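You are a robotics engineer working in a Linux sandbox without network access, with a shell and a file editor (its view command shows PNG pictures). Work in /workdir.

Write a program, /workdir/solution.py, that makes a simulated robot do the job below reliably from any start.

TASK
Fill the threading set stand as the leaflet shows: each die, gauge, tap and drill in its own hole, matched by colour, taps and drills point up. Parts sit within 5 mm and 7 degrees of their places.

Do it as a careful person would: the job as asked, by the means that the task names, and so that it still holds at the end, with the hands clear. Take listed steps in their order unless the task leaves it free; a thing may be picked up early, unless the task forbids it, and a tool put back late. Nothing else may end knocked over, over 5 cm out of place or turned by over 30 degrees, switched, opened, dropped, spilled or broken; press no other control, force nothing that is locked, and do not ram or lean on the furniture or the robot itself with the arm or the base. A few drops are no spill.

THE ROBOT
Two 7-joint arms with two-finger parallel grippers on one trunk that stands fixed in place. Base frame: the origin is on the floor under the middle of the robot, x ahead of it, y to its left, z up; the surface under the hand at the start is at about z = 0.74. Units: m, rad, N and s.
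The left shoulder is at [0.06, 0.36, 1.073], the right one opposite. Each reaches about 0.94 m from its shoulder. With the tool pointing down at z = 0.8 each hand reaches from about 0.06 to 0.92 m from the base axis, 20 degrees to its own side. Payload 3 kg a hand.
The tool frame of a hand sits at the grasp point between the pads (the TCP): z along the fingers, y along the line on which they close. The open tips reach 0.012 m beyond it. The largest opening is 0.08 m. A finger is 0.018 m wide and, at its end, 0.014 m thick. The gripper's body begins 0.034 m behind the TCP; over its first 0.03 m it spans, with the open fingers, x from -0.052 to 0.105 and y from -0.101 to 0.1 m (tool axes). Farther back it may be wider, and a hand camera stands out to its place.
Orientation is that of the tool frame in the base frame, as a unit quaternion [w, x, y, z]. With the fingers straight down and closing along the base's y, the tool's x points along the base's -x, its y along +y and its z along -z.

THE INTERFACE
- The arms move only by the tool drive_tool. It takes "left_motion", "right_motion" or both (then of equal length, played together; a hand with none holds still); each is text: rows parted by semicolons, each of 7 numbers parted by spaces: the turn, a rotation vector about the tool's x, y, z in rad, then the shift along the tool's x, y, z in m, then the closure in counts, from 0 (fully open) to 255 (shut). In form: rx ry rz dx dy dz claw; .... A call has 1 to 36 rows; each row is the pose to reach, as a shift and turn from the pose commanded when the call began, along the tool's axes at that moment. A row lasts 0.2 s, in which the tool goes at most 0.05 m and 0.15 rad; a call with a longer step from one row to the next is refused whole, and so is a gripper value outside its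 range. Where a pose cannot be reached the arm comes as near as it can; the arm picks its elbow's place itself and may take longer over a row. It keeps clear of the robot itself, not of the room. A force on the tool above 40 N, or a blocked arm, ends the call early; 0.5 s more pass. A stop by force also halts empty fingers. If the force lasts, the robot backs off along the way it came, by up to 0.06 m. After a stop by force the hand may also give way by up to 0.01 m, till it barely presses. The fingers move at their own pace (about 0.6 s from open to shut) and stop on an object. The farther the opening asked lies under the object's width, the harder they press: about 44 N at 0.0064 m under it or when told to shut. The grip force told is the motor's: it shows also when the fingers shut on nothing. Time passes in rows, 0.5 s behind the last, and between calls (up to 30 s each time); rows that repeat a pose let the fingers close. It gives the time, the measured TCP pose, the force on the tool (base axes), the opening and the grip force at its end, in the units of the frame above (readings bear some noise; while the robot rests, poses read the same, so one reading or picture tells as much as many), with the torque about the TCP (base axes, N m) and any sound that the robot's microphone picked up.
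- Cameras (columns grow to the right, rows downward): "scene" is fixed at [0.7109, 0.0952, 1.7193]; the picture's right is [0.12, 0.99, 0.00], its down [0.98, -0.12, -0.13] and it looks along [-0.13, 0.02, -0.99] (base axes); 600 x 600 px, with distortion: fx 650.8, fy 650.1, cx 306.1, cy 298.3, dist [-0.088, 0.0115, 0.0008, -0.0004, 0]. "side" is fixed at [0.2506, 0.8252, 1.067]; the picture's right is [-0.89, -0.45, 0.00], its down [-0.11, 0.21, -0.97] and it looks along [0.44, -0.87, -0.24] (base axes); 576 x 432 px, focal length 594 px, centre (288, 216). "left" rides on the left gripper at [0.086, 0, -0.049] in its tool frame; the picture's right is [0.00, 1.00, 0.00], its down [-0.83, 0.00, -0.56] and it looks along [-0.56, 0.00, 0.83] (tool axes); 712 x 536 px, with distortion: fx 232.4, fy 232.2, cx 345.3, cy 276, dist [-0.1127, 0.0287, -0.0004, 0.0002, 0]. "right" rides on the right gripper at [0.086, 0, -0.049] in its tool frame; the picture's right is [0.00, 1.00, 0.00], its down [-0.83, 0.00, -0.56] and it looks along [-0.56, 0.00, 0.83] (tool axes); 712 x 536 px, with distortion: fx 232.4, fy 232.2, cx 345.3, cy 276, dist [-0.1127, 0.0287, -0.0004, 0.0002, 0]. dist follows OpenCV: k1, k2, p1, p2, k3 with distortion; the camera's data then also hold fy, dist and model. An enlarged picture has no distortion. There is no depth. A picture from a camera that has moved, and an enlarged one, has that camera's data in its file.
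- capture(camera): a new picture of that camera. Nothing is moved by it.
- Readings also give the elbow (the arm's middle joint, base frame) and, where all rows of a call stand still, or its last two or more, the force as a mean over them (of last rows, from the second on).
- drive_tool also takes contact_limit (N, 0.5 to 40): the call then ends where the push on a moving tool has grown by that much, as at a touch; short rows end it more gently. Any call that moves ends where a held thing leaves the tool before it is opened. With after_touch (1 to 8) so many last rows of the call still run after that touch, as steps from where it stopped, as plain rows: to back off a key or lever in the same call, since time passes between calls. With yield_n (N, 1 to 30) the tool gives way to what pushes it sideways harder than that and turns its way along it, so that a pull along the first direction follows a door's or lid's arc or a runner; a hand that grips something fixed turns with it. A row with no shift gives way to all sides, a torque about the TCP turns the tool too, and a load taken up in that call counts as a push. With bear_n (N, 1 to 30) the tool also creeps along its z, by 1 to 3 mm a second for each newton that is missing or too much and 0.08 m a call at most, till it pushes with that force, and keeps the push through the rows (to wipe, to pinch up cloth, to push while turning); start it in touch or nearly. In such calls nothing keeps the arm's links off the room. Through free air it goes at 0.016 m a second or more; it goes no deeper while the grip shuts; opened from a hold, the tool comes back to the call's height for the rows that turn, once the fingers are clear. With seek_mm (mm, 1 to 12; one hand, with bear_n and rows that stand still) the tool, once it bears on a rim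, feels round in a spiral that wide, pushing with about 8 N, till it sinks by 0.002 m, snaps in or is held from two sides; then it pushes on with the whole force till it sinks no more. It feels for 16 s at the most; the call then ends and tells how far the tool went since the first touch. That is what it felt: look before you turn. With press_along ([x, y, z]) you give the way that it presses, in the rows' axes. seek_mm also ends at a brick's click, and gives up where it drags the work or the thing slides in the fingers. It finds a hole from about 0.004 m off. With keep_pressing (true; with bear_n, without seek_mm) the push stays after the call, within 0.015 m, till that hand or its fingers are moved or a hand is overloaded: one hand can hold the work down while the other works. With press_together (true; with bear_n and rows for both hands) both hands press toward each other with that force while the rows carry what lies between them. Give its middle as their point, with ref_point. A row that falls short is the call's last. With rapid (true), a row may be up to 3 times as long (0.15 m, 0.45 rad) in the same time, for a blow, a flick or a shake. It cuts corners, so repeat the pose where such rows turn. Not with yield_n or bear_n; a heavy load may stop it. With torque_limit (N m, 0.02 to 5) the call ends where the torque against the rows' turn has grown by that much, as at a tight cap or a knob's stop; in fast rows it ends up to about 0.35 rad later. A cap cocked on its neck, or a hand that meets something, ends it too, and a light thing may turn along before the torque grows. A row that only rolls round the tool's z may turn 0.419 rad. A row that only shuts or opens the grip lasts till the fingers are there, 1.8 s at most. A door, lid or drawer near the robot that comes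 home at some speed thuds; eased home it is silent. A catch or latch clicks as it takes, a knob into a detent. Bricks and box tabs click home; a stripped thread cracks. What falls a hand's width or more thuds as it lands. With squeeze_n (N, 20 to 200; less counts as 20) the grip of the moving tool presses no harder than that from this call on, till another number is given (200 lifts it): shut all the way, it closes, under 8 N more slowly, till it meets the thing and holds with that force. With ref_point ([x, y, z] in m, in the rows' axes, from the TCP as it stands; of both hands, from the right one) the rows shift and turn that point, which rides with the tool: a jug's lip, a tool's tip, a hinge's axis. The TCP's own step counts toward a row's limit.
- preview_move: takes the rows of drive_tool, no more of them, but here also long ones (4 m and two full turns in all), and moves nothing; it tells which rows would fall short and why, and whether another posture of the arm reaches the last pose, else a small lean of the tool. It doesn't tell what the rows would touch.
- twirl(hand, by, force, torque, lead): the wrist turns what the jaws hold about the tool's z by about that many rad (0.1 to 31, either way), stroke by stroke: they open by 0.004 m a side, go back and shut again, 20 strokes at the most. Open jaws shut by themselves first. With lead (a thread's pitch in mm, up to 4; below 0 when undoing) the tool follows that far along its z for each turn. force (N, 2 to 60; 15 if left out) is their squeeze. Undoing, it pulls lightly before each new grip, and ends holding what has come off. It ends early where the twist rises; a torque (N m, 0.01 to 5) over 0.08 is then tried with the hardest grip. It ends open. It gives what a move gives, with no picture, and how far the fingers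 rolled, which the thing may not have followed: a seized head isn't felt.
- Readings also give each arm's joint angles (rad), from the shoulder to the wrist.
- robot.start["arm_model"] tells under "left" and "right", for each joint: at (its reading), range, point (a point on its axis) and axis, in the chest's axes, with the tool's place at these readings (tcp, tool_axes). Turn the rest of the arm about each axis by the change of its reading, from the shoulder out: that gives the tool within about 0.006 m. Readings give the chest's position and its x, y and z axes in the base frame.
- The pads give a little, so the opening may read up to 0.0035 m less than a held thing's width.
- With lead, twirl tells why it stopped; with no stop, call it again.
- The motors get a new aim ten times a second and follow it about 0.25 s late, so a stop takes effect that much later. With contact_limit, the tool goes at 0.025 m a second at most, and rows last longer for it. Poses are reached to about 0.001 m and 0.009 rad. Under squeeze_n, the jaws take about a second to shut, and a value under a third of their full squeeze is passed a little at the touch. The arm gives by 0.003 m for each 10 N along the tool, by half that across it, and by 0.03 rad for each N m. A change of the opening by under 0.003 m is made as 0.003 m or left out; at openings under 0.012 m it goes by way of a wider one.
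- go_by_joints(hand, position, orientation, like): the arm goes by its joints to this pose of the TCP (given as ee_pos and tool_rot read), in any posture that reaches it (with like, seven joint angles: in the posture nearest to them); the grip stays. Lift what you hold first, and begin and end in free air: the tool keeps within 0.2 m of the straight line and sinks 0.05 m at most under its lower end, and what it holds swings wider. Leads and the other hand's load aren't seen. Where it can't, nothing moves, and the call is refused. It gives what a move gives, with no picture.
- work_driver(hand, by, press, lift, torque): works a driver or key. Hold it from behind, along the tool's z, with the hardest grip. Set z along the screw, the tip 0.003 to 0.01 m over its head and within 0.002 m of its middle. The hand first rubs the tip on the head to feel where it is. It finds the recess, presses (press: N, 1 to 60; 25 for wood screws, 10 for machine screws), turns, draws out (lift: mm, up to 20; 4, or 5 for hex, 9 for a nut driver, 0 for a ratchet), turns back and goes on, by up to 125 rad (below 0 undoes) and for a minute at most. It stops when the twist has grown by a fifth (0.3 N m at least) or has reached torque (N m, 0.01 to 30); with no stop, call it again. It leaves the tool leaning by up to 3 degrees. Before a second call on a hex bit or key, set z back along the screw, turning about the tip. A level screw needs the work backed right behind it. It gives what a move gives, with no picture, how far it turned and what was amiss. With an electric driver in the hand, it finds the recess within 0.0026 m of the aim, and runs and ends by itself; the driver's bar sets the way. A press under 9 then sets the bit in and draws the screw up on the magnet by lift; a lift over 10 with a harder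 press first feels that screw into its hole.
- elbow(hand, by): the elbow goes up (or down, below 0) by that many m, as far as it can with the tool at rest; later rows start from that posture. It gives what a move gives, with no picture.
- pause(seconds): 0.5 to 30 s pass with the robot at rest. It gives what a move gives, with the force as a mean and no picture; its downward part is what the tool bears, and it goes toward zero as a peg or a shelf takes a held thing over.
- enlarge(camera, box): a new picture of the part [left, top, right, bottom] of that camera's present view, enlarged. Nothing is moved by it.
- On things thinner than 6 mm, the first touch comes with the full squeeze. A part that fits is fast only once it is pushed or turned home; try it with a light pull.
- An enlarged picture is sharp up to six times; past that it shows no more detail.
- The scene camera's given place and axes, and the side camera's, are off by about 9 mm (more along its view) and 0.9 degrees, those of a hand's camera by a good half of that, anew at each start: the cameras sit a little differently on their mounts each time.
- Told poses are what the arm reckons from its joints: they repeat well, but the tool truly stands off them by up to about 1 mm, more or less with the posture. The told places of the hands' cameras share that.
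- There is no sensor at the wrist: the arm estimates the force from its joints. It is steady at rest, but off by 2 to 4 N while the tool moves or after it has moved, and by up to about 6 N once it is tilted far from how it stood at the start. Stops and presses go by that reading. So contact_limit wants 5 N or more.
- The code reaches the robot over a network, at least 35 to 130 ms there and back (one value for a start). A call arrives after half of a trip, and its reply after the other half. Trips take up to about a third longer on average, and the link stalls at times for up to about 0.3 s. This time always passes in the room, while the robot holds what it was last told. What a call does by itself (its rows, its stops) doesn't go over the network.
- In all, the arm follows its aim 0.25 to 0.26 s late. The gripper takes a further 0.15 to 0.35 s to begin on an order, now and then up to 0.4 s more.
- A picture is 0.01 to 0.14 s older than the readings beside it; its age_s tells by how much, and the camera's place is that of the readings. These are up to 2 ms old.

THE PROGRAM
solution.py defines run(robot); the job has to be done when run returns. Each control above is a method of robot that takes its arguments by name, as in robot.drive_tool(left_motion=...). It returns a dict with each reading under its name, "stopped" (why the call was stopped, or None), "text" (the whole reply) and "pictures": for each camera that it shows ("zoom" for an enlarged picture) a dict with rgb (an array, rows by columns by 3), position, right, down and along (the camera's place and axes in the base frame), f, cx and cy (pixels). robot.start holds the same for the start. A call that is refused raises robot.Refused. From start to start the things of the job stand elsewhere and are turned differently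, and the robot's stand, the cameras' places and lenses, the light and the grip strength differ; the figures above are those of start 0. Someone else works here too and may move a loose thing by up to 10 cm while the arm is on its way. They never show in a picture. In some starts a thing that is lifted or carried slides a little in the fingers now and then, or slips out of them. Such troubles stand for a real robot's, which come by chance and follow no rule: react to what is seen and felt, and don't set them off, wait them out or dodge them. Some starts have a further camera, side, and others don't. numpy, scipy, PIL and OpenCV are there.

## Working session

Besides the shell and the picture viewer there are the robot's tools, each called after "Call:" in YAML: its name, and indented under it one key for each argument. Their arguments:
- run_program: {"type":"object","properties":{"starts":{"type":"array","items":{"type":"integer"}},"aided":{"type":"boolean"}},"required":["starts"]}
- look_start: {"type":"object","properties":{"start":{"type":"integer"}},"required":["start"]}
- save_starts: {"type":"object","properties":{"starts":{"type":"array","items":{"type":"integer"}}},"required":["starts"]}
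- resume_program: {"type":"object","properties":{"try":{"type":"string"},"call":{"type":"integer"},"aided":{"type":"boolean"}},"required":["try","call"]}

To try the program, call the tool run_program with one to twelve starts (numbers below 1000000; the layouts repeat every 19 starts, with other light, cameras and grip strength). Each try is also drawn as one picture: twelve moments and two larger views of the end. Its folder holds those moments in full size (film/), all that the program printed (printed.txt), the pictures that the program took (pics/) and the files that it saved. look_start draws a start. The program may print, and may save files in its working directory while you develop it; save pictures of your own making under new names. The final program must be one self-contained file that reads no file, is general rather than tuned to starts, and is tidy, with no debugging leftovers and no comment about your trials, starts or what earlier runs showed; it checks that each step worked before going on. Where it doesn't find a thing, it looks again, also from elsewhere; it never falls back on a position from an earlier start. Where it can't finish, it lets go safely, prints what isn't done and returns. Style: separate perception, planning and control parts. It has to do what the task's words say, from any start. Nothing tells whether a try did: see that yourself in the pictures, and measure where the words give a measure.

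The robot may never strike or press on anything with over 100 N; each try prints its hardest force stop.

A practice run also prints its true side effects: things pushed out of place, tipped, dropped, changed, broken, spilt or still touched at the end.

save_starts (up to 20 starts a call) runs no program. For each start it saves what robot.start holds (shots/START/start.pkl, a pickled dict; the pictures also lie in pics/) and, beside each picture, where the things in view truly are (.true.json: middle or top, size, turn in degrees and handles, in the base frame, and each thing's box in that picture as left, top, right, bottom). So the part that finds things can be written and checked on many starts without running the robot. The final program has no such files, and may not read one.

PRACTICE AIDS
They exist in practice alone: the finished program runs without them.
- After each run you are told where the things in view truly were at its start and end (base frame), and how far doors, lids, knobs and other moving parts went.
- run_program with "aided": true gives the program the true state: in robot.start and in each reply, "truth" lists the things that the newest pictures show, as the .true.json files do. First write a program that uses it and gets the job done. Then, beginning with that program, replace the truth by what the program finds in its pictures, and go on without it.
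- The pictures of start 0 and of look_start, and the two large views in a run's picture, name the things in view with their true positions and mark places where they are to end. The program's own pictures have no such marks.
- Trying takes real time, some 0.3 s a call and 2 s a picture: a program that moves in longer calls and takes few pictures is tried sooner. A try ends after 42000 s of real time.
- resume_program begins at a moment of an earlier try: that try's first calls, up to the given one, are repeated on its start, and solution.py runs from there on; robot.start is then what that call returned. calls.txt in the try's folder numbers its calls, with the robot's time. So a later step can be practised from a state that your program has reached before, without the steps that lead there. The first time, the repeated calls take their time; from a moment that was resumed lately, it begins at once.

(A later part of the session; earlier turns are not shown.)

```bash
cd /workdir && cat src/4_plan.py
```

```text
# ======================================================================================================
# Planning
# ======================================================================================================

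SIDE = dict(left=1, right=-1)
SHOULDER = {hand: np.array([0.06, 0.36 * side, 1.073]) for hand, side in SIDE.items()}
CAMERA_IN_TOOL = np.array([86, 0, -49]) * MM
POINTING_DOWN = np.diag([-1.0, 1.0, -1.0])


def tool_pose(position, yaw=0.0, tilt=0.0):
    """The fingers point down and close level. At yaw zero the camera is on the robot's side; tilt raises it."""
    return Pose(about_up(yaw) @ POINTING_DOWN @ turn([0, tilt, 0]), position)


def bearing(hand, position):
    reach = position - SHOULDER[hand]
    return np.arctan2(reach[..., 1], reach[..., 0])


def wrist_roll(hand, tool):
    """The tool's yaw as the wrist has to make it, counted from the middle of the wrist's range."""
    yaw = np.arctan2(-tool.R[0, 1], tool.R[1, 1])
    return wrap(yaw - bearing(hand, tool.p) + SIDE[hand] * np.pi / 4)


def way_between(hand, begin, end, stride, swing=0.13):
    """Poses along the straight line, turning the way round that the wrist's range allows."""
    spin = wrist_roll(hand, end) - wrist_roll(hand, begin) + bearing(hand, end.p) - bearing(hand, begin.p)
    rest = Rotation.from_matrix(begin.R.T @ about_up(-spin) @ end.R).as_rotvec()
    count = max(np.linalg.norm(end.p - begin.p) / stride, np.hypot(spin, np.linalg.norm(rest)) / swing)
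    fractions = np.linspace(0, 1, max(int(np.ceil(count)), 1) + 1)[1:]
    return [Pose(about_up(spin * t) @ begin.R @ turn(rest * t), begin.p + t * (end.p - begin.p)) for t in fractions]


@functools.lru_cache(maxsize=64)
def hand_points(opening):
    """Points on the hand's underside in the tool frame, and which of them are on the fingers."""
    pad = opening / MM / 2
    finger = np.concatenate([grid([-x, 0, x], np.linspace(pad + inner, pad + outer, 3), [z]) for x, inner, outer, z in
                             ((7, 0, 14, 13), (9, 0, 15, 11), (10, 0, 18, -6), (12, 4, 23, -15), (13, 8, 27, -23))])
    across_hand, across_camera = np.linspace(-101, 101, 25), [-15, -5, 5, 15]
    circle = np.array([[np.cos(a), np.sin(a), 0] for a in np.radians(np.arange(0, 360, 10))])
    body = [grid([-14, -5, 5, 14], across_hand, [-34]), grid([-23, 23], across_hand, [-46, -100]),
            grid([-52, -42, -32], across_camera, [-44]), grid([-52], across_camera, [-62, -81])]
    body += [grid([x], across_camera, [z]) for x, z in ((87, -45), (93, -52), (99, -60), (105, -67), (78, -51), (69, -58),
                                                        (60, -66), (50, -72), (40, -80), (95, -74), (86, -80))]
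    body += [circle * radius + UP * z for radius, z in ((38, -98), (50, -100), (62, -112), (62, -150), (62, -200))]
    points = np.concatenate([finger, finger * [1, -1, 1]] + body) * MM
    return points, np.arange(len(points)) < 2 * len(finger)


class Bench:
    """What is known of the table: the stand, the leaflet, the racks, other clutter and where each part is."""

    def __init__(self, stand, leaflet):
        self.stand, self.leaflet = stand, leaflet
        self.clutter = self.racks = np.zeros(MAP_POINTS.shape[:2], bool)
        self.parts, self.slots = {}, {}  # sightings of the parts now, and of each in its rack

    def seated(self, part):
        return part in self.parts and self.parts[part].hole_of is part

    def move_stand(self, stand):
        """Note the stand's new place; what sits in it has gone along."""
        for seen in self.parts.values():
            if seen.floor == STAND_Z:
                seen.pose = stand @ self.stand.inverse() @ seen.pose
        self.stand = stand

    def obstacles(self, without=None, margin=4 * MM):
        return Obstacles(self, without, margin)

    def having(self, parts):
        """The bench as it would be with the parts at these places."""
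        other = copy.copy(self)
        other.parts = parts
        return other


class Obstacles:
    """Height maps of everything but one part: tight ones that must be kept, and roomier ones that should be.
    The height of clutter is not known; the fingers may come down on it, since a part that lies there shows it flat."""

    def __init__(self, bench, without, margin):
        known = np.clip(TABLE_Z + LEAFLET_SLOPE * bench.leaflet.inverse()(MAP_POINTS)[..., 0], TABLE_Z, LEAFLET_TOP)
        known = np.maximum(known, np.maximum(bench.racks * RACK_Z, covered_by_stand(bench.stand) * STAND_Z))
        known = known.astype(np.float32)
        clutter = bench.clutter & (cv2.dilate(bench.racks.astype(np.uint8), disc(22 * MM)) == 0)
        clutter = (clutter & ~covered_by_stand(bench.stand, 20 * MM)).astype(np.uint8)
        low_clutter = clutter * np.float32(TABLE_Z + 30 * MM)
        for part, seen in bench.parts.items():
            points, radii = part.spine(seen.pose)
            rise = np.sqrt(max(1 - seen.pose.axis[2] ** 2, 0))
            for point, radius in zip(points, radii):
                i, j = cell_of(point)
                if part is without:
                    cv2.circle(clutter, (int(j), int(i)), int((radius + 28 * MM) / CELL), 0, -1)
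                    continue
                shape = disc(radius)
                reach = len(shape) // 2
                patch = known[max(i - reach, 0):i + reach + 1, max(j - reach, 0):j + reach + 1]
                if patch.shape == shape.shape:
                    np.maximum(patch, shape * np.float32(point[2] + radius * rise), out=patch)
        self.under_fingers = cv2.dilate(known, disc(margin))
        self.tight = np.maximum(self.under_fingers, low_clutter)
        doubtful = np.maximum(known, clutter * np.float32(TABLE_Z + 70 * MM))
        self.roomy = [cv2.dilate(doubtful, disc(room)) for room in (10 * MM, 20 * MM)]


def wrist_centres(hand, R, p):
    """Where the wrist is when the arm stretches towards these tool poses."""
    z = R[..., 2]
    flange = p - 0.207 * z
    back = SHOULDER[hand] - flange
    return flange + 0.088 * unit(back - np.sum(back * z, -1, keepdims=True) * z)


def stretch(hand, R, p):
    """How far the wrist is short of the arm's full reach."""
    return 0.7194 - np.linalg.norm(wrist_centres(hand, R, p) - SHOULDER[hand], axis=-1)


def stacked(poses):
    return np.array([pose.R for pose in poses]), np.array([pose.p for pose in poses])


def in_room(hand, R, p, points):
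    """Points of the tool frame at each pose, followed by a few under the wrist."""
    under = np.array([[0, 0, -70], [50, 0, -50], [-50, 0, -50], [0, 50, -50], [0, -50, -50]]) * MM
    return np.concatenate([points @ R.transpose(0, 2, 1) + p[:, None], wrist_centres(hand, R, p)[:, None] + under], 1)


def pose_costs(hand, R, p, opening, obstacles, watched):
    """How awkward each tool pose is for reach, wrist, room and the camera's sight of a point of the tool frame;
    infinite where it cannot be had."""
    spare = np.minimum(stretch(hand, R, p), stretch(hand, R, p + UP * 0.08))
    roll = np.abs(wrap(np.arctan2(-R[:, 0, 1], R[:, 1, 1]) - bearing(hand, p) + SIDE[hand] * np.pi / 4))
    cost = np.full(len(p), np.inf)
    good = (spare > 6 * MM) & (spare < 0.46) & (roll < 2.65) & (R[:, 2, 2] < -0.5)
    if good.any():
        points, fingers = hand_points(opening)
        points = in_room(hand, R[good], p[good], points)
        fingers = np.r_[fingers, np.zeros(points.shape[1] - len(fingers), bool)]
        cells, z = cell_of(points), points[..., 2]
        clear = np.all(z > np.where(fingers, obstacles.under_fingers[cells] + 0.5 * MM, obstacles.tight[cells] + 3 * MM), 1)
        crowding = sum(weight * ramp(z - roomy[cells], np.where(fingers, 0, 10 * MM), -5 * MM).max(1)
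                       for weight, roomy in zip((2.0, 0.7), obstacles.roomy))
        awkward = (2 * ramp(spare[good], 50 * MM, 10 * MM) ** 2 + ramp(roll[good], 2.2, 2.65) + 0.08 * roll[good]
                   + 0.5 * ramp(-SIDE[hand] * p[good, 1], 0.0, 0.25))
        sight = np.linspace(watched, CAMERA_IN_TOOL, 25)[4:] @ R[good].transpose(0, 2, 1) + p[good, None]
        blocked = np.any(sight[..., 2] < obstacles.tight[cell_of(sight)], 1)
        cost[good] = np.where(clear, crowding + awkward + blocked, np.inf)
    return cost


def spun(pose, centre, angles):
    """The pose turned about the vertical through centre by each angle, as stacked rotations and origins."""
    turns = turn(np.outer(angles, UP))
    return turns @ pose.R, turns @ (pose.p - centre) + centre


SPINS = np.radians(np.arange(0, 360, 5))


def opening_for(part):
    return 2 * float(part.radius_at(part.length)) + 11 * MM


def tip_drop(tilt):
    """How far the fingers' lowest corner lies under the TCP."""
    return max(13 * np.cos(tilt) + 7 * abs(np.sin(tilt)), 11 * np.cos(tilt) + 9 * abs(np.sin(tilt))) * MM


def upright_grasps(part, seen, opening):
    """Families of grasps as (extra cost, opening, tool poses); within a family the part sits alike in the hand."""
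    spins = np.radians(np.arange(0, 360, 60)) if part.kind == "gauge" else SPINS
    lean = part.foot_radius * np.sin(seen.pose.lean)
    for tilt in np.radians([0, 10, 20, 30, 40, 50, -10, -20, -30, -40, -50]):
        if part.kind != "die":
            heights = [(part.length - 20 * MM, 0), (part.length - 11 * MM, 0.5)]
        elif abs(tilt) < 0.6:
            heights = [(max(0.3 * part.length - 4 * MM * abs(tilt), 2.2 * MM, lean / 2) + tip_drop(tilt), 0)]
        else:
            heights = []
        for height, extra in heights:
            local = tool_pose(UP * height, 0, tilt)
            eye = local(CAMERA_IN_TOOL) + UP * (60 * MM - part.paint_height)
            extra += 9 * ramp(-eye[0] / eye[2], 0.3, 0.15) * (part.kind in ("tap", "drill"))
            yield (extra + 2.5 * abs(tilt) + max(-tilt, 0), opening,
                   [seen.pose @ Pose(about_up(spin)) @ local for spin in spins])


def astride(part, seen, height, yaw, tilt):
    """The tool pose that grips a lying part at a height over its foot; the yaw counts from the part's own."""
    radius = float(part.radius_at(height)) * (0.866 if part.kind == "gauge" else 1)
    rise = max(tip_drop(tilt) - radius + 1.3 * MM, 0)
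    return tool_pose(seen.pose(UP * height) + UP * rise, np.arctan2(*seen.pose.axis[1::-1]) + yaw, tilt)


def lying_grasps(part, seen):
    """The same for a lying part: from above, or slanting from its head so that it can be stood up."""
    for yaw, share in itertools.product((0, np.pi), (0.55, 0.4, 0.7, 0.25, 0.85)):
        yield 1 + abs(share - 0.55), opening_for(part), [astride(part, seen, share * part.length, yaw, 0.0)]
    for tilt, back in itertools.product((45, 38, 30), (16 * MM, 26 * MM)):
        height = max(part.length - back, part.length / 2)
        yield 1 + abs(tilt - 45) / 20, opening_for(part), [astride(part, seen, height, 0, np.radians(tilt))]


def narrow_grasps(part, seen):
    """Many more grasps, with the fingers barely open, for a lying part that is hemmed in."""
    heights = np.linspace(0.08, 0.92, 22) * part.length
    widths = 2 * part.radius_at(heights + 12 * MM)
    for width, yaw, skew, tilt in itertools.product(np.unique(widths), (0, np.pi), np.radians([0, 13, -13, 26, -26]),
                                                    np.radians([0, 15, -15, 30, -30])):
        along = heights[widths == width]
        yield (1 + 3 * abs(skew) + abs(tilt) + 2 * np.abs(along / part.length - 0.5),
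               width / np.cos(skew) + 18 * MM * np.tan(abs(skew)) + 5.5 * MM,
               [astride(part, seen, height, yaw + skew, tilt) for height in along])


class Leg:
    """One pick and put by one hand: the fingers' opening, the two tool poses, and the goal as a sighting to be."""

    def __init__(self, cost, hand, opening, pick, put=None, goal=None):
        self.cost, self.hand, self.opening, self.pick, self.put, self.goal = cost, hand, opening, pick, put, goal


def cheapest_first(legs):
    return sorted(legs, key=lambda leg: leg.cost)


def grasps(part, seen, obstacles, narrow=False):
    """Legs that have no end yet: for each hand, the best grasp of each family."""
    if seen.upright:
        families = upright_grasps(part, seen, opening_for(part) - 5.5 * MM * narrow)
    else:
        families = narrow_grasps(part, seen) if narrow else lying_grasps(part, seen)
    found = []
    for extra, opening, tools in families:
        paint = tools[len(tools) // 2].inverse()(seen.pose(UP * part.paint_height))
        for hand in HANDS:
            costs = extra + pose_costs(hand, *stacked(tools), opening, obstacles, paint)
            if np.isfinite(costs.min()):
                found.append(Leg(costs.min(), hand, opening, tools[costs.argmin()]))
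    return cheapest_first(found)[:50]


def grasps_on(bench, part, narrow=False):
    return grasps(part, bench.parts[part], bench.obstacles(part, 2 * MM if narrow else 4 * MM), narrow)


def tools_for(held, goal):
    """Stacked tool poses that put a part at the goal, given the part's pose in the tool frame."""
    target = goal.pose
    if not goal.upright:
        above, back = target.R.T @ UP, -held.R[2]
        target = target @ Pose(about_up(np.arctan2(above[1], above[0]) - np.arctan2(back[1], back[0])))
    tool = target @ held.inverse()
    points, fingers = hand_points(0.03)
    tool = tool.shifted(UP * np.clip(max(goal.floor, TABLE_Z) + MM - tool(points[fingers])[:, 2].min(), 0, 16 * MM))
    return spun(tool, target.p, SPINS if goal.upright else [0.0])


def put_costs(hand, part, held, goal, obstacles):
    """The stacked tool poses that put a held part at the goal, and their costs."""
    R, p = tools_for(held, goal)
    return R, p, pose_costs(hand, R, p, opening_for(part) - 3 * MM, obstacles, held(UP * (goal.depth + 6 * MM)))


def puts(hand, part, held, goal, obstacles, like):
    """A few of these poses, the best first; it is better for the tool to be turned about like this."""
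    R, p, costs = put_costs(hand, part, held, goal, obstacles)
    order = np.argsort(np.minimum(costs, 50) + 2 * np.linalg.norm(R - like.R, axis=(1, 2)))
    return [Pose(R[k], p[k]) for k in order[:np.clip(np.isfinite(costs).sum(), 1, 24):3]]


def covered(goal, obstacles):
    """Does something lie over the goal's hole?"""
    return goal.depth > 0 and obstacles.under_fingers[cell_of(goal.pose.p)] > goal.floor + 2 * MM


def legs(part, seen, picks, goal, obstacles):
    """The ways to bring a part from where it is to the goal with one of these grasps, best first."""
    found = []
    for leg in [] if covered(goal, obstacles) else picks:
        held = leg.pick.inverse() @ between_pads(seen.pose, leg.pick)
        R, p, costs = put_costs(leg.hand, part, held, goal, obstacles)
        if np.isfinite(costs.min()):
            put = Pose(R[costs.argmin()], p[costs.argmin()])
            found.append(Leg(leg.cost + costs.min(), leg.hand, leg.opening, leg.pick, put, goal))
    return cheapest_first(found)


def clear_spot(obstacles, hand):
    """The roomiest place on the bare table within easy reach of both hands, rather on this hand's side."""
    room = room_in(obstacles.roomy[0] <= TABLE_Z + MM)
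    far = np.linalg.norm(MAP_POINTS - [0.48, 0.1 * SIDE[hand], TABLE_Z], axis=-1)
    return MAP_POINTS.reshape(-1, 3)[np.argmax(np.minimum(room, 0.13) - 0.4 * far)]


def stopovers(bench, part, obstacles):
    """Upright and lying places where a part can be set down on the way, to be taken anew."""
    seen = bench.parts[part]
    spot = clear_spot(obstacles, "left" if seen.pose.p[1] > 0 else "right")
    taken = [other.pose.p for other in bench.parts.values()]
    holes = [(other, seat_in(bench.stand, other)) for other in PARTS if other is not part] + list(bench.slots.items())
    upright = [hole for other, hole in holes
               if "die" not in (part.kind, other.kind) and 0 <= other.foot_radius - part.foot_radius < 2.1 * MM
               and all(np.linalg.norm((hole.pose.p - foot)[:2]) > 8 * MM for foot in taken)]
    if part.foot_radius > 0.07 * part.length:
        upright.append(Sighting(Pose(p=spot), TABLE_Z))
    lying = [Sighting(lying_pose(about_up(angle)[:, 0], spot + UP * part.head_radius, 0.7 * part.length), 0.0)
             for angle in np.radians(np.arange(0, 360, 45)) if part.kind != "die" or not seen.upright]
    return upright, lying


def plan(bench, part, narrow=False, stopover=True):
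    """First legs of the ways to get a part into its hole, best first, each with the cost of the whole way."""
    seen, obstacles, home = bench.parts[part], bench.obstacles(part), seat_in(bench.stand, part)
    first = grasps_on(bench, part, narrow)
    direct = legs(part, seen, first, home, obstacles)
    if not first or not stopover or direct and direct[0].cost < 7:
        return direct

    def by_way_of(start, picks, onward):
        found = []
        for goal, rest in onward:
            for leg in legs(part, start, picks, goal, obstacles)[:3]:
                leg.cost += rest + (4 if goal.upright or not start.upright else 8)
                found.append(leg)
        return found

    def with_cost(goals, onward):
        found = []
        for goal in goals:
            picks = grasps(part, goal, obstacles)
            ways = legs(part, goal, picks, home, obstacles) + by_way_of(goal, picks, onward)
            if ways or narrow:
                found.append((goal, min([leg.cost for leg in ways], default=20)))
        return sorted(found, key=lambda entry: entry[1])

    upright, lying = stopovers(bench, part, obstacles)
    upright = with_cost(upright, [])
    return cheapest_first(direct + by_way_of(seen, first, upright + with_cost(lying, upright[:3])))


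def best_order(bench, parts):
    """The order in which these parts stand least in each other's way; those that need a free hole come early."""
    @functools.lru_cache(maxsize=None)
    def cost(part, before):
        places = {**bench.parts, **{other: seat_in(bench.stand, other) for other in before}}
        direct = plan(bench.having(places), part, stopover=False)
        return direct[0].cost if direct else 12 + 3 * len(before)

    order = min(itertools.permutations(parts),
                key=lambda order: sum(cost(part, frozenset(order[:k])) for k, part in enumerate(order)))
    return sorted(order, key=lambda part: bench.parts[part].floor > 0)


def drags(bench, part):
    """Ways to draw a part over the table into the open with the shut fingertips on top of it, as legs."""
    seen, obstacles = bench.parts[part], bench.obstacles(part, 2 * MM)
    points, radii = part.spine(seen.pose)
    if (points[:, 2] - radii * (not seen.upright)).min() > TABLE_Z + 6 * MM or seen.upright and part.kind != "die":
        return []
    tops = points[-1:] if seen.upright else (points + UP * radii[:, None])[np.int32(np.array([0.3, 0.5, 0.7]) * len(points))]
    passage, room = (room_in(heights < TABLE_Z + 5 * MM) for heights in (obstacles.under_fingers, obstacles.roomy[0]))
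    found = []
    for top, heading in itertools.product(tops, SPINS):
        shifts = np.arange(0, 0.25, 0.01)[:, None] * about_up(heading)[:, 0]
        sideways = abs(np.cross(unit(shifts[1]), seen.pose.axis)[2]) * (part.kind != "gauge")  # that way it rolls
        arrived = room[cell_of(points.mean(0) + shifts)] > 45 * MM
        shifts = shifts[:max(arrived.argmax(), 3) + 1]
        if sideways > 0.6 or not arrived.any() or passage[cell_of(top + shifts[2:])].min() <= max(radii[0] - 5 * MM, 0):
            continue
        for quarter, tilt in itertools.product(range(4), np.radians([0, 12, -12, 24, -24])):
            tool = tool_pose(top, heading + quarter * np.pi / 2, tilt) @ Pose(p=-UP * 13 * MM)
            for hand in HANDS:
                costs = pose_costs(hand, np.array([tool.R] * len(shifts)), tool.p + shifts, 0.0, obstacles, UP * 13 * MM)
                cost = costs.mean() + abs(tilt) + 10 * np.linalg.norm(shifts[-1]) * (1 + 4 * sideways)
                if np.isfinite(cost):
                    found.append(Leg(cost, hand, 0.0, tool, tool.shifted(shifts[-1])))
    return cheapest_first(found)


def in_the_way(bench, part, possible):
    """The few parts without which possible(bench, part) holds; None if even moving them all would not do."""
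    kept = {part: bench.parts[part]}
    if not possible(bench.having(kept), part):
        return None
    middle = kept[part].pose(UP * part.length / 2)
    for other in sorted(bench.parts, key=lambda other: -np.linalg.norm((bench.parts[other].pose.p - middle)[:2])):
        if other is not part and possible(bench.having({**kept, other: bench.parts[other]}), part):
            kept[other] = bench.parts[other]
    return [other for other in bench.parts if other not in kept]


def can_take_and_seat(bench, part):
    home, obstacles = seat_in(bench.stand, part), bench.obstacles(part)
    return grasps_on(bench, part) and not covered(home, obstacles) and grasps(part, home, obstacles)


def can_just_take(bench, part):
    return grasps_on(bench, part, narrow=True)


def ways_aside(bench, blocker, helps):
    """Legs that take a part to a stopover; helps tells whether a place is out of the way."""
    obstacles, picks = bench.obstacles(blocker), grasps_on(bench, blocker) or can_just_take(bench, blocker)
    for goals in stopovers(bench, blocker, obstacles):
        found = [legs(blocker, bench.parts[blocker], picks, goal, obstacles)[:3] for goal in goals]
        found = [leg for ways in found if ways and helps(ways[0].goal) for leg in ways]
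        if found:
            return cheapest_first(found)
    return []


def route(hand, begin, end, opening, obstacles, load=(), lowest=0.0):
    """Waypoints up, across at the lowest level with room to spare, and down; load is points carried by the tool."""
    points = np.r_[hand_points(opening)[0], np.reshape(load, (-1, 3))]
    halfway = way_between(hand, begin, end, np.linalg.norm(end.p - begin.p) / 1.9 + 1e-9, 9)[0]
    options = []
    for pull in (0.0, 0.05, 0.1, 0.2):
        corners = [begin] + [halfway.shifted([-pull, 0, 0])] * (pull > 0) + [end]
        R, p = stacked([begin] + [pose for a, b in zip(corners, corners[1:]) for pose in way_between(hand, a, b, 8 * MM, 0.07)])
        swept = in_room(hand, R, p, points)
        z = max((obstacles.roomy[0][cell_of(swept)] - swept[..., 2] + p[:, 2:]).max() + 12 * MM, lowest)
        short = max(5 * MM - stretch(hand, R, np.c_[p[:, :2], np.maximum(p[:, 2], z)]).min(), 0)
        options.append((z + 0.4 * pull + 20 * short, [pose.shifted(UP * max(z - pose.p[2], 0)) for pose in corners]))
    return min(options, key=lambda option: option[0])[1] + [end]


def viewpoints(hand, stand):
    """Four poses from which a hand's camera sees the stand and its own side of it in different directions."""
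    side = SIDE[hand]
    return [within_reach(hand, [stand.p[0] + ahead, stand.p[1] + side * aside, z], side * yaw, tilt)
            for yaw, tilt, ahead, aside, z in ((-1.2, 0, -0.05, 0.22, 1.0), (-0.3, -0.3, -0.15, 0.14, 0.98),
                                               (0, 0.5, 0, 0.1, 1.0), (1.0, 0, -0.1, -0.03, 1.0))]


def viewpoints_over(hand, point):
    """Three poses from which a hand's camera sees a point on the table closely."""
    poses = []
    for yaw in SIDE[hand] * np.array([-1.3, -0.2, 0.9]):
        back = about_up(yaw) @ [-0.07, 0, 0]
        poses.append(within_reach(hand, [point[0] + back[0], point[1] + back[1], 0.96], yaw, 0))
    return poses


def side_look(hand, tool):
    """Where a hand holds up its part, tilted about as it is, and where the other's camera sees across its pads."""
    place = np.array([0.45, 0.02 * SIDE[hand], 1.07])
    return (tool_pose(place, 0.0, np.clip(np.arcsin(tool.R[2, 0]), -0.26, 0.52)),
            tool_pose(place + [0, -0.18 * SIDE[hand], 0.02], SIDE[hand] * np.pi / 2, -np.pi / 4))


def easy_joints(hand, tool):
    """For a tool pose with no yaw: joint angles near the posture with the elbow straight up."""
    out = SIDE[hand] * float(bearing(hand, tool.p))
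    return [-out, -0.65, 0.0, 2.65, 0.0, 1.13, -out]


def places_to_search(bench, near):
    """Places all over the table in front of the leaflet, the nearest to a point first."""
    places = grid([0.4, 0.62, 0.84], np.arange(-0.4, 0.5, 0.27), [RACK_Z])
    places = places[bench.leaflet.inverse()(places)[:, 0] < 0.05]
    return sorted(places, key=lambda place: np.linalg.norm(place - near))


def within_reach(hand, position, yaw, tilt):
    """The tool pose, drawn in towards the shoulder as far as easy reach needs."""
    out = (position - SHOULDER[hand]) * [1, 1, 0]
    return tool_pose(position - unit(out) * max(np.linalg.norm(out) - 0.78 + 0.2 * max(tilt, 0), 0), yaw, tilt)
```

```bash
cd /workdir && cat src/5_control.py; sed -n 1,300p src/6_task.py
```

```text
# ======================================================================================================
# Control
# ======================================================================================================

FREE_Z = TABLE_Z + 0.2  # over the tallest part


def claw_for(width):
    return int(np.clip(round(255 * (1 - width / 0.08)), 0, 255))


class Camera:
    """Takes pictures with one of the robot's cameras, corrected by what has been learnt of its mount and colours."""

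    def __init__(self, robot, name):
        self.robot, self.name = robot, name
        self.twists, self.calibration, self.cast = np.zeros((7, 6)), Calibration(), np.zeros(3)

    def anew(self, view):
        """An earlier view under the present corrections."""
        return View(view.picture, view.twists, self.calibration, self.cast)

    def whole(self):
        picture = self.robot.capture(camera=self.name)["pictures"][self.name]
        return View(picture, self.twists, self.calibration, self.cast)

    def enlarged(self, middle, half):
        box = [int(round(v)) for v in np.r_[middle - half, middle + half]]
        picture = self.robot.enlarge(camera=self.name, box=box)["pictures"]["zoom"]
        return View(picture, self.twists, self.calibration, self.cast)

    def zoomed(self, whole, point, zoom):
        half = whole.size / zoom / 2
        return self.enlarged(np.clip(whole.project(point), half, whole.size - half), half)

    def close(self, whole, points):
        """An enlarged picture of the points, or the whole picture where they do not show or fill most of it."""
        pixels = whole.project(points)
        pixels = pixels[whole.inside(pixels, border=-60)]
        if not len(pixels):
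            return whole
        low, high = pixels.min(0), pixels.max(0)
        half = whole.size / 2 * max(np.max((high - low) / whole.size), 1 / 6)
        if half[0] > 0.45 * whole.size[0]:
            return whole
        return self.enlarged(np.clip((low + high) / 2, half, whole.size - half), half)

    def tiles(self, whole, points, zoom=2.5):
        """Enlarged pictures that between them show nearly all of the points."""
        pixels = whole.project(points)
        pixels = pixels[whole.inside(pixels)]
        half = whole.size / zoom / 2
        middles = grid(*[np.linspace(h, size - h, 13) for h, size in zip(half, whole.size)])
        covers = np.all(np.abs(pixels - middles[:, None]) < 0.92 * half, -1)
        views = []
        while covers.sum(1).max() > 0.03 * len(pixels):
            best = covers.sum(1).argmax()
            views.append(self.enlarged(middles[best], half))
            covers = covers[:, ~covers[best]]
        return views


class Arm:
    """One arm with its gripper and camera. It keeps track of the commanded pose, from which rows count.
    Its poses are true ones, as far as the camera's calibration knows the errors of the joints."""

    def __init__(self, robot, hand):
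        self.robot, self.hand, self.camera = robot, hand, Camera(robot, hand)
        self._note(robot.start)
        self._told_aim = self._told
        self.claw = claw_for(self.opening)

    def _note(self, reading):
        w, x, y, z = reading[self.hand + "_tool_rot"]
        self._told = Pose(Rotation.from_quat([x, y, z, w]).as_matrix(), reading[self.hand + "_ee_pos"])
        self.opening, self.joints = reading[self.hand + "_opening"], reading[self.hand + "_joint angles"]
        chest = Pose(np.transpose(reading["chest axes"]), reading["chest position"])
        self.camera.twists = joint_twists(self.robot.start["arm_model"][self.hand], chest, self.joints)
        self.force = np.array(reading[self.hand + "_wrist_force"], float)  # DEV

    @property
    def _error(self):
        return self.camera.calibration.arm_error(self.camera.twists)

    @property
    def measured(self):
        return self._error @ self._told

    @property
    def aim(self):
        return self._error @ self._told_aim

    def _rows(self, poses):
        """The poses as rows; their turns run on past half a turn without a jump."""
        back, rows, before = self.aim.inverse(), [], np.zeros(3)
        for step in (back @ pose for pose in poses):
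            vector = Rotation.from_matrix(step.R).as_rotvec()
            before = min((vector, vector - 2 * np.pi * unit(vector)), key=lambda other: np.linalg.norm(other - before))
            rows.append(" ".join(f"{value:.6f}" for value in np.r_[before, step.p]) + f" {self.claw}")
        return {self.hand + "_motion": ";".join(rows)}

    def _drive(self, poses, **options):
        """Run rows through the poses; true if the tool got to the last one."""
        for first in range(0, len(poses), 22):
            chunk = poses[first:first + 22]
            begin, end = self._told_aim, self._error.inverse() @ chunk[-1]
            try:
                reply = self.robot.drive_tool(**self._rows(chunk), **options)
            except self.robot.Refused:
                return False
            self._note(reply)
            miss = end.step_to(self._told)
            if not reply["stopped"] and np.linalg.norm(miss[:3]) < 8 * MM and np.linalg.norm(miss[3:]) < 0.06:
                self._told_aim = end
                continue
            if "row's line" in (reply["stopped"] or ""):
                line = unit(end.p - begin.p)
                self._told_aim = begin.shifted(line * ((self._told.p - begin.p) @ line))
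            else:
                log("STOPPED", self.hand, miss * 1000, reply["stopped"])  # DEV
                self._told_aim = self._told
            return False
        return True

    def go(self, *waypoints, stride=40 * MM):
        """Move through the waypoints, slowing at each so that it is met closely; true if the tool got there."""
        poses, begin = [], self.aim
        for end in waypoints:
            way = [begin] + way_between(self.hand, begin, end, stride)
            last = way[-2].step_to(end)
            size = max(np.linalg.norm(last[:3]) / (4 * MM), np.linalg.norm(last[3:]) / 0.025)
            if size > 0.01:
                poses += way[1:-1] + [end.nudged(-last / max(size, 1))] * int(size > 1.5) + [end]
                begin = end
        return not poses or self._drive(poses + [begin])

    def rise_clear(self, load=()):
        """Go straight up until the whole hand, and these points that it carries, are over the tallest part."""
        lowest = self.aim(np.r_[hand_points(0.08)[0], np.reshape(load, (-1, 3))])[:, 2].min()
        return self.go(self.aim.shifted(UP * max(FREE_Z - lowest, 0)))

    @property
    def strained(self):
        """The elbow strays as the arm works, and the wrist may flip over."""
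        return abs(self.joints[2]) > 0.8 or abs(self.joints[4]) > 1.6

    def swing_to(self, pose):
        """Go by the joints, through free air, into an easy posture."""
        x, y, z, w = Rotation.from_matrix(pose.R).as_quat()
        try:
            self._note(self.robot.go_by_joints(hand=self.hand, position=pose.p.tolist(), orientation=[w, x, y, z],
                                               like=easy_joints(self.hand, pose)))
        except self.robot.Refused:
            return
        self._told_aim = self._told

    def feel(self, by, limit=7.0):
        """Shift gently until something is touched; gives how far the tool went."""
        begin = self.aim
        self._drive(way_between(self.hand, begin, begin.shifted(by), 4 * MM), contact_limit=limit)
        return (self.aim.p - begin.p) @ unit(by)

    def seek(self, reach):
        """Bear down on a rim and feel round for the hole; gives how far the tool sank, and whether it found one."""
        begin = self.aim
        reply = self.robot.drive_tool(**self._rows([begin] * 2), bear_n=8, seek_mm=round(reach / MM),
                                      press_along=(-UP @ begin.R).tolist())
        self._note(reply)
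        self._told_aim = self._told
        log("SEEK", (self.aim.p - begin.p) * 1000, reply["stopped"])  # DEV
        return begin.p[2] - self.aim.p[2], "held from two sides" in (reply["stopped"] or "")

    def wipe(self, by):
        """Shift while bearing down on what the fingertips touch."""
        begin = self.aim
        poses = [begin] * 3 + way_between(self.hand, begin, begin.shifted(by), 8 * MM)
        self._note(self.robot.drive_tool(**self._rows(poses), bear_n=8, press_along=(-UP @ begin.R).tolist()))
        self._told_aim = self._told

    def set_opening(self, width):
        self.claw = claw_for(width)
        self._drive([self.aim])

    def can_follow(self, *waypoints):
        poses, begin = [], self.aim
        for end in waypoints:
            poses += way_between(self.hand, begin, end, 0.3, 0.9)
            begin = end
        try:
            return "fall short" not in self.robot.preview_move(**self._rows(poses))["text"]
        except self.robot.Refused:
            return False


# ======================================================================================================
# Task: looking round
# ======================================================================================================

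PARKED = {hand: tool_pose([0.35, 0.55 * side, 1.08]) for hand, side in SIDE.items()}


class Trouble(Exception):
    """A step did not work, so what is where has to be looked at again."""


class NoWay(Trouble):
    """No grasp was found for a part as things stand."""


def around(points, margin):
    """The corners of a box round the points."""
    points = np.reshape(points, (-1, 3))
    return (points[:, None] + grid(*[[-margin, margin]] * 3)).reshape(-1, 3)


def stand_corners(stand):
    return stand(grid([-1, 1], [-1, 1], [0]) * np.r_[STAND_HALF, 0])


class Lookout:
    """Finds out what is where, with the scene camera and with both hands' cameras."""

    def __init__(self, robot, arms):
        self.arms, self.scene = arms, Camera(robot, "scene")
        self.bench, self.refuted, self.lost_at = None, [], []

    def park(self, arm):
        """Bring an empty hand to its side, and the arm into an easy posture."""
        parked = PARKED[arm.hand]
        if np.linalg.norm(arm.aim.p - parked.p) > 10 * MM:
            arm.rise_clear()
            if not arm.go(parked) or arm.strained or abs(arm.joints[2]) > 0.15:
                arm.swing_to(parked)

    def take_turn(self, hand):
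        """The arm that is to work, in a good posture, with the other one out of its way."""
        for arm in self.arms.values():
            if arm.hand != hand or arm.strained:
                self.park(arm)
        return self.arms[hand]

    def visit(self, hand, poses):
        """Bring an empty hand to each of the poses, high over the table, and yield its whole view there."""
        arm = self.take_turn(hand)
        arm.rise_clear()
        arm.claw = claw_for(0.08)
        for pose in poses:
            arm.go(pose)
            yield arm.camera.whole()

    def stand_in(self, camera, whole, near=None):
        """The stand's pose and the enlarged view that shows it, or None."""
        if near is None:
            rough, _ = search_stand(whole, (0.65, 0), (0.3, 0.4), np.radians(np.arange(0, 360, 2)))
        else:
            rough, _ = search_stand(whole, near.p[:2], (0.05, 0.05), near.yaw + np.radians(np.arange(-5, 5.1, 1)))
        view = camera.close(whole, around(stand_corners(rough), 10 * MM))
        stand, rings = fit_stand([view], rough, known=False)
        if rings < 9: log("stand_in", camera.name, rings)  # DEV
        return (stand, view) if rings >= 7 else None

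    def rough_stand(self):
        """The stand from above or, failing that, from the hands."""
        for arm in self.arms.values():
            self.park(arm)
        found = self.stand_in(self.scene, self.scene.whole())
        if found:
            return level(found[0])
        for hand in HANDS:
            for whole in self.visit(hand, viewpoints(hand, Pose(p=[0.65, 0, RING_Z]))):
                found = self.stand_in(self.arms[hand].camera, whole)
                if found:
                    self.park(self.arms[hand])
                    return level(found[0])
        raise Trouble("the stand was not found")

    def follow_stand(self):
        """Look for the stand with the cameras where they are; true if it has been moved."""
        for camera in [arm.camera for arm in self.arms.values()] + [self.scene]:
            found = self.stand_in(camera, camera.whole())
            if found:
                step = self.bench.stand.step_to(level(found[0]))
                log("follow", camera.name, step * 1000)  # DEV
                moved = np.linalg.norm(step[:2]) + abs(step[5]) * STAND_HALF[0] > 3 * MM
                if moved:
                    self.bench.move_stand(level(found[0]))
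                return moved
        return False

    def survey(self):
        """Calibrate the cameras on the stand, then map the table and find every part."""
        stand = self.rough_stand()
        overview = self.scene.whole()
        from_above = self.stand_in(self.scene, overview, stand)
        points = grid(np.arange(-0.28, 0.4, 0.02), np.arange(-0.38, 0.39, 0.02), [0]) + stand.p
        points = points[find_leaflet(overview, stand).inverse()(points)[:, 0] < 20 * MM]
        shots = [(self.scene, view) for view in self.scene.tiles(overview, points, zoom=3.0)]
        sightings = {}
        for hand, arm in self.arms.items():
            sightings[hand], views = self.tour(hand, stand, points)
            shots += [(arm.camera, view) for view in views]
        stand = self.calibrate_hands(sightings, stand)
        if from_above:
            seen, view = from_above
            self.scene.cast = colour_cast(view, seen)
            self.scene.calibration = Calibration(Pose().step_to(view.told.inverse() @ stand @ seen.inverse() @ view.pose))
        overview = self.scene.anew(overview)
        bench = Bench(stand, find_leaflet(overview, stand))
        bench.clutter = map_clutter(overview, stand)
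        self.find_parts(bench, [camera.anew(view) for camera, view in shots])
        self.bench = bench

    def tour(self, hand, stand, points):
        """Look at the stand and the points from several sides; gives sightings of the stand, and all views."""
        camera, sightings, views = self.arms[hand].camera, [], []
        for whole in self.visit(hand, viewpoints(hand, stand)):
            found = self.stand_in(camera, whole, stand)
            if found:
                pose, view = found
                sightings.append((view, view.pose.inverse() @ pose))
                camera.cast = colour_cast(view, pose)
            views += camera.tiles(whole, points[np.linalg.norm(points - whole.pose.p, axis=1) < 0.48])
        return sightings, views

    def calibrate_hands(self, sightings, guess):
        """Correct both hands and their cameras so that their sightings agree; gives the stand's pose."""
        if min(len(seen) for seen in sightings.values()) < 2:
            raise Trouble("a hand's camera did not find the stand")
        stand, better, miss = calibrate(sightings, {hand: self.arms[hand].camera.calibration for hand in HANDS}, guess)
        for hand in HANDS: log("mount", hand, len(sightings[hand]), better[hand].mount * 1000, better[hand].joints * 1000, round(miss * 1000, 2), stand.p * 1000, round(stand.yaw, 4))  # DEV
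        if miss > 3 * MM:
            raise Trouble("the stand did not stay in one place")
        for hand, arm in self.arms.items():
            arm.camera.calibration = better[hand]
        return stand

    def find_parts(self, bench, views):
        """Search the views; look more closely where a part is doubtful, and further afield while one is missing."""
        known = self.bench.parts if self.bench else {}
        expected = {part: [known[part]] if part in known else [] for part in PARTS}
        places = self.lost_at + places_to_search(bench, (self.lost_at or [bench.stand.p])[0])
        afield, examined, sure = [places[:1], places[1:5], places[5:]], [], {}
        for _ in range(8):
            bench.parts = Search(views, bench.stand, bench.leaflet, sure, self.refuted).find(expected)
            log("found", " ".join("%.2f%s" % (bench.parts[p].score, "*" * bench.seated(p)) if p in bench.parts else "-" for p in PARTS))  # DEV
            sure = {part: seen for part, seen in bench.parts.items() if seen.sure}
            doubtful = {part: seen for part, seen in bench.parts.items() if not seen.sure}
            expected.update({part: expected[part] + [seen] for part, seen in doubtful.items()})
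            spots = []
            for spot in (seen.pose(UP * part.paint_height) for part, seen in doubtful.items()):
                if all(np.linalg.norm(spot - other) > 40 * MM for other in examined + spots):
                    spots.append(spot)
            if spots:
                examined, views = examined + spots, views + self.close_views(spots, zoom=2.7)
            elif afield and sum(seen.sure or seen.score >= SURE or seen.floor == STAND_Z
                                for seen in bench.parts.values()) < len(PARTS):
                views = views + self.close_views(afield.pop(0), zoom=2.0)
            else:
                break
        self.lost_at = []
        for p, seen in bench.parts.items():  # DEV
            if p not in known or np.linalg.norm(known[p].pose.p - seen.pose.p) > 5 * MM:  # DEV
                if known or not seen.upright: log("  at", p.name, seen.pose.p * 1000, seen.pose.axis, seen.floor)  # DEV
        bench.slots = {part: Sighting(seen.pose, RACK_Z) for part, seen in bench.parts.items() if seen.floor == RACK_Z}
        bench.slots.update(self.bench.slots if self.bench else {})
        bench.racks = map_racks([slot.pose.p for slot in bench.slots.values()])

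    def close_views(self, places, zoom):
        return [self.arms[hand].camera.zoomed(whole, place, zoom)
                for hand in HANDS for place in places if (place[1] > 0) == (hand == "left")
                for whole in self.visit(hand, viewpoints_over(hand, place))]


# ======================================================================================================
# Task: moving the parts
# ======================================================================================================

TRIES_PER_PART = 14
SURVEYS_AT_THE_END = 3
GAPS = np.array([7, 3.5, 1.2]) * MM  # over a hole's mouth, after each look


def close_up(arm, whole, part, pose, margin):
    return arm.camera.close(whole, around(part.spine(pose)[0][[0, -1]], part.head_radius + margin))


def hover_over(part, seen, tool):
    """The tool pose raised until the fingers are well over the part."""
    points, radii = part.spine(seen.pose)
    top = points[:, 2].max() + (0 if seen.upright else radii.max())
    gap = 26 * MM if seen.upright and part.kind != "die" else 40 * MM  # a long part's paint has to stay in view
    return tool.shifted(UP * (max(top - tool.p[2], 0) + gap))


class Load:
    """A part in a hand. How it sits there is kept up to date from the hand's camera."""

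    def __init__(self, arm, part, seen):
        self.arm, self.part = arm, part
        self.in_doubt = self.inspected = False
        whole, prior = arm.camera.whole(), between_pads(seen.pose, arm.measured)
        along, lean = (0.2 * MM, 0.004) if seen.pose.lean < 0.05 else (1.5 * MM, 0.02)
        view = close_up(arm, whole, part, prior, 8 * MM)
        gripped = refine([view], part, Sighting(prior, seen.floor), [1 * MM, 1 * MM, along, lean, lean], 4 * MM, 0.3 * MM)
        pose, self.score = gripped.pose if gripped.score >= ENOUGH else prior, gripped.score
        self.in_camera, self.in_tool = whole.pose.inverse() @ pose, arm.measured.inverse() @ pose
        dump("work", part, gripped.pose, seen.floor, [whole, view])  # DEV
        self.change = Pose().step_to(prior.inverse() @ gripped.pose) * 1000  # DEV

    @property
    def held(self):
        widths = 2 * np.array([self.part.foot_radius, self.part.head_radius])
        return max(0.6 * widths.min() - 2 * MM, 2 * MM) < self.arm.opening < 1.16 * widths.max() + MM

    def check(self, arrived=True):
        if not self.held:
            raise Trouble("it is no longer in the fingers")
        if not arrived:
            raise Trouble("the arm was stopped on its way")

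    def look(self):
        """Find the part in new pictures; gives its pose and the views. It is taken to sit as before unless
        they show otherwise, since one camera can hardly tell a shift along its line of sight."""
        arm, part = self.arm, self.part
        whole = arm.camera.whole()
        prior, paint = whole.pose @ self.in_camera, UP * part.paint_height
        views = [close_up(arm, whole, part, prior, 8 * MM)]
        if part.kind != "die":
            foot = around([prior.p - UP * 6 * MM, prior(UP * 12 * MM)], part.ring_radius + 2 * MM)
            views.append(arm.camera.close(whole, foot))
        pose, score = fit_held(views, part, prior, arm.measured, 0.3 * MM)
        slid, better = fit_held(views, part, prior, arm.measured, 3 * MM)
        self.note = "(%.2f %.2f %.1f)" % (score, better, np.linalg.norm(pose(paint) - prior(paint)) * 1000)  # DEV
        shifted = better > score + 0.05 or np.linalg.norm(pose(paint) - prior(paint)) > 1.1 * MM
        self.in_doubt = part.kind != "die" and (shifted or score < self.score - 0.2)
        if max(score, better) < 0.3:
            pose = prior
        elif shifted:
            pose, score = slid, better
            self.in_camera = whole.pose.inverse() @ pose
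        self.note += " SLID" * int(shifted) + " DOUBT" * int(self.in_doubt)  # DEV
        dump("work", part, pose, 0.0, [whole] + views)  # DEV
        self.change = Pose().step_to(prior.inverse() @ pose) * 1000  # DEV
        self.in_tool, self.score = arm.measured.inverse() @ pose, score
        return pose, [whole] + views

    def look_across(self, viewer):
        """Find the part with the other hand's camera as well, which shows what the hand's own cannot."""
        whole = self.arm.camera.whole()
        prior = whole.pose @ self.in_camera
        own = close_up(self.arm, whole, self.part, prior, 12 * MM)
        side = close_up(viewer, viewer.camera.whole(), self.part, prior, 30 * MM)
        pose, score = search_held(side, own, self.part, prior, self.arm.measured)
        dump("side", self.part, pose, 0.0, [side, own])  # DEV
        log("ACROSS", round(score, 2), Pose().step_to(prior.inverse() @ pose) * 1000)  # DEV
        if score >= ENOUGH:
            pose, self.score = fit_held([own], self.part, pose, self.arm.measured, 0.3 * MM)
            self.in_camera, self.in_tool = whole.pose.inverse() @ pose, self.arm.measured.inverse() @ pose
        self.inspected = True

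    def sticks_out(self):
        """How far the foot is under the fingertips."""
        return self.arm.aim(hand_points(self.arm.opening)[0])[:, 2].min() - self.arm.aim(self.in_tool.p)[2]

    def outline(self):
        """Points on the part in the tool frame."""
        points, radii = self.part.spine(self.in_tool)
        sideways = np.r_[self.in_tool.R.T[:2], -self.in_tool.R.T[:2]]
        return (points[:, None] + radii[:, None, None] * sideways).reshape(-1, 3)


class Job:
    """Moves the parts one by one in the leaflet's order, checking each step."""

    def __init__(self, robot):
        self.arms = {hand: Arm(robot, hand) for hand in HANDS}
        self.lookout = Lookout(robot, self.arms)
        self.tries = dict.fromkeys(PARTS, 0)
        self.failed_grasps = {part: [] for part in PARTS}
        self.at_work = None
        self.rings = 0  # DEV

    @property
    def bench(self):
        return self.lookout.bench

    def survey(self):
        for attempts_left in (2, 1, 0):
            try:
                return self.lookout.survey()
            except Trouble:
                if not attempts_left:
```

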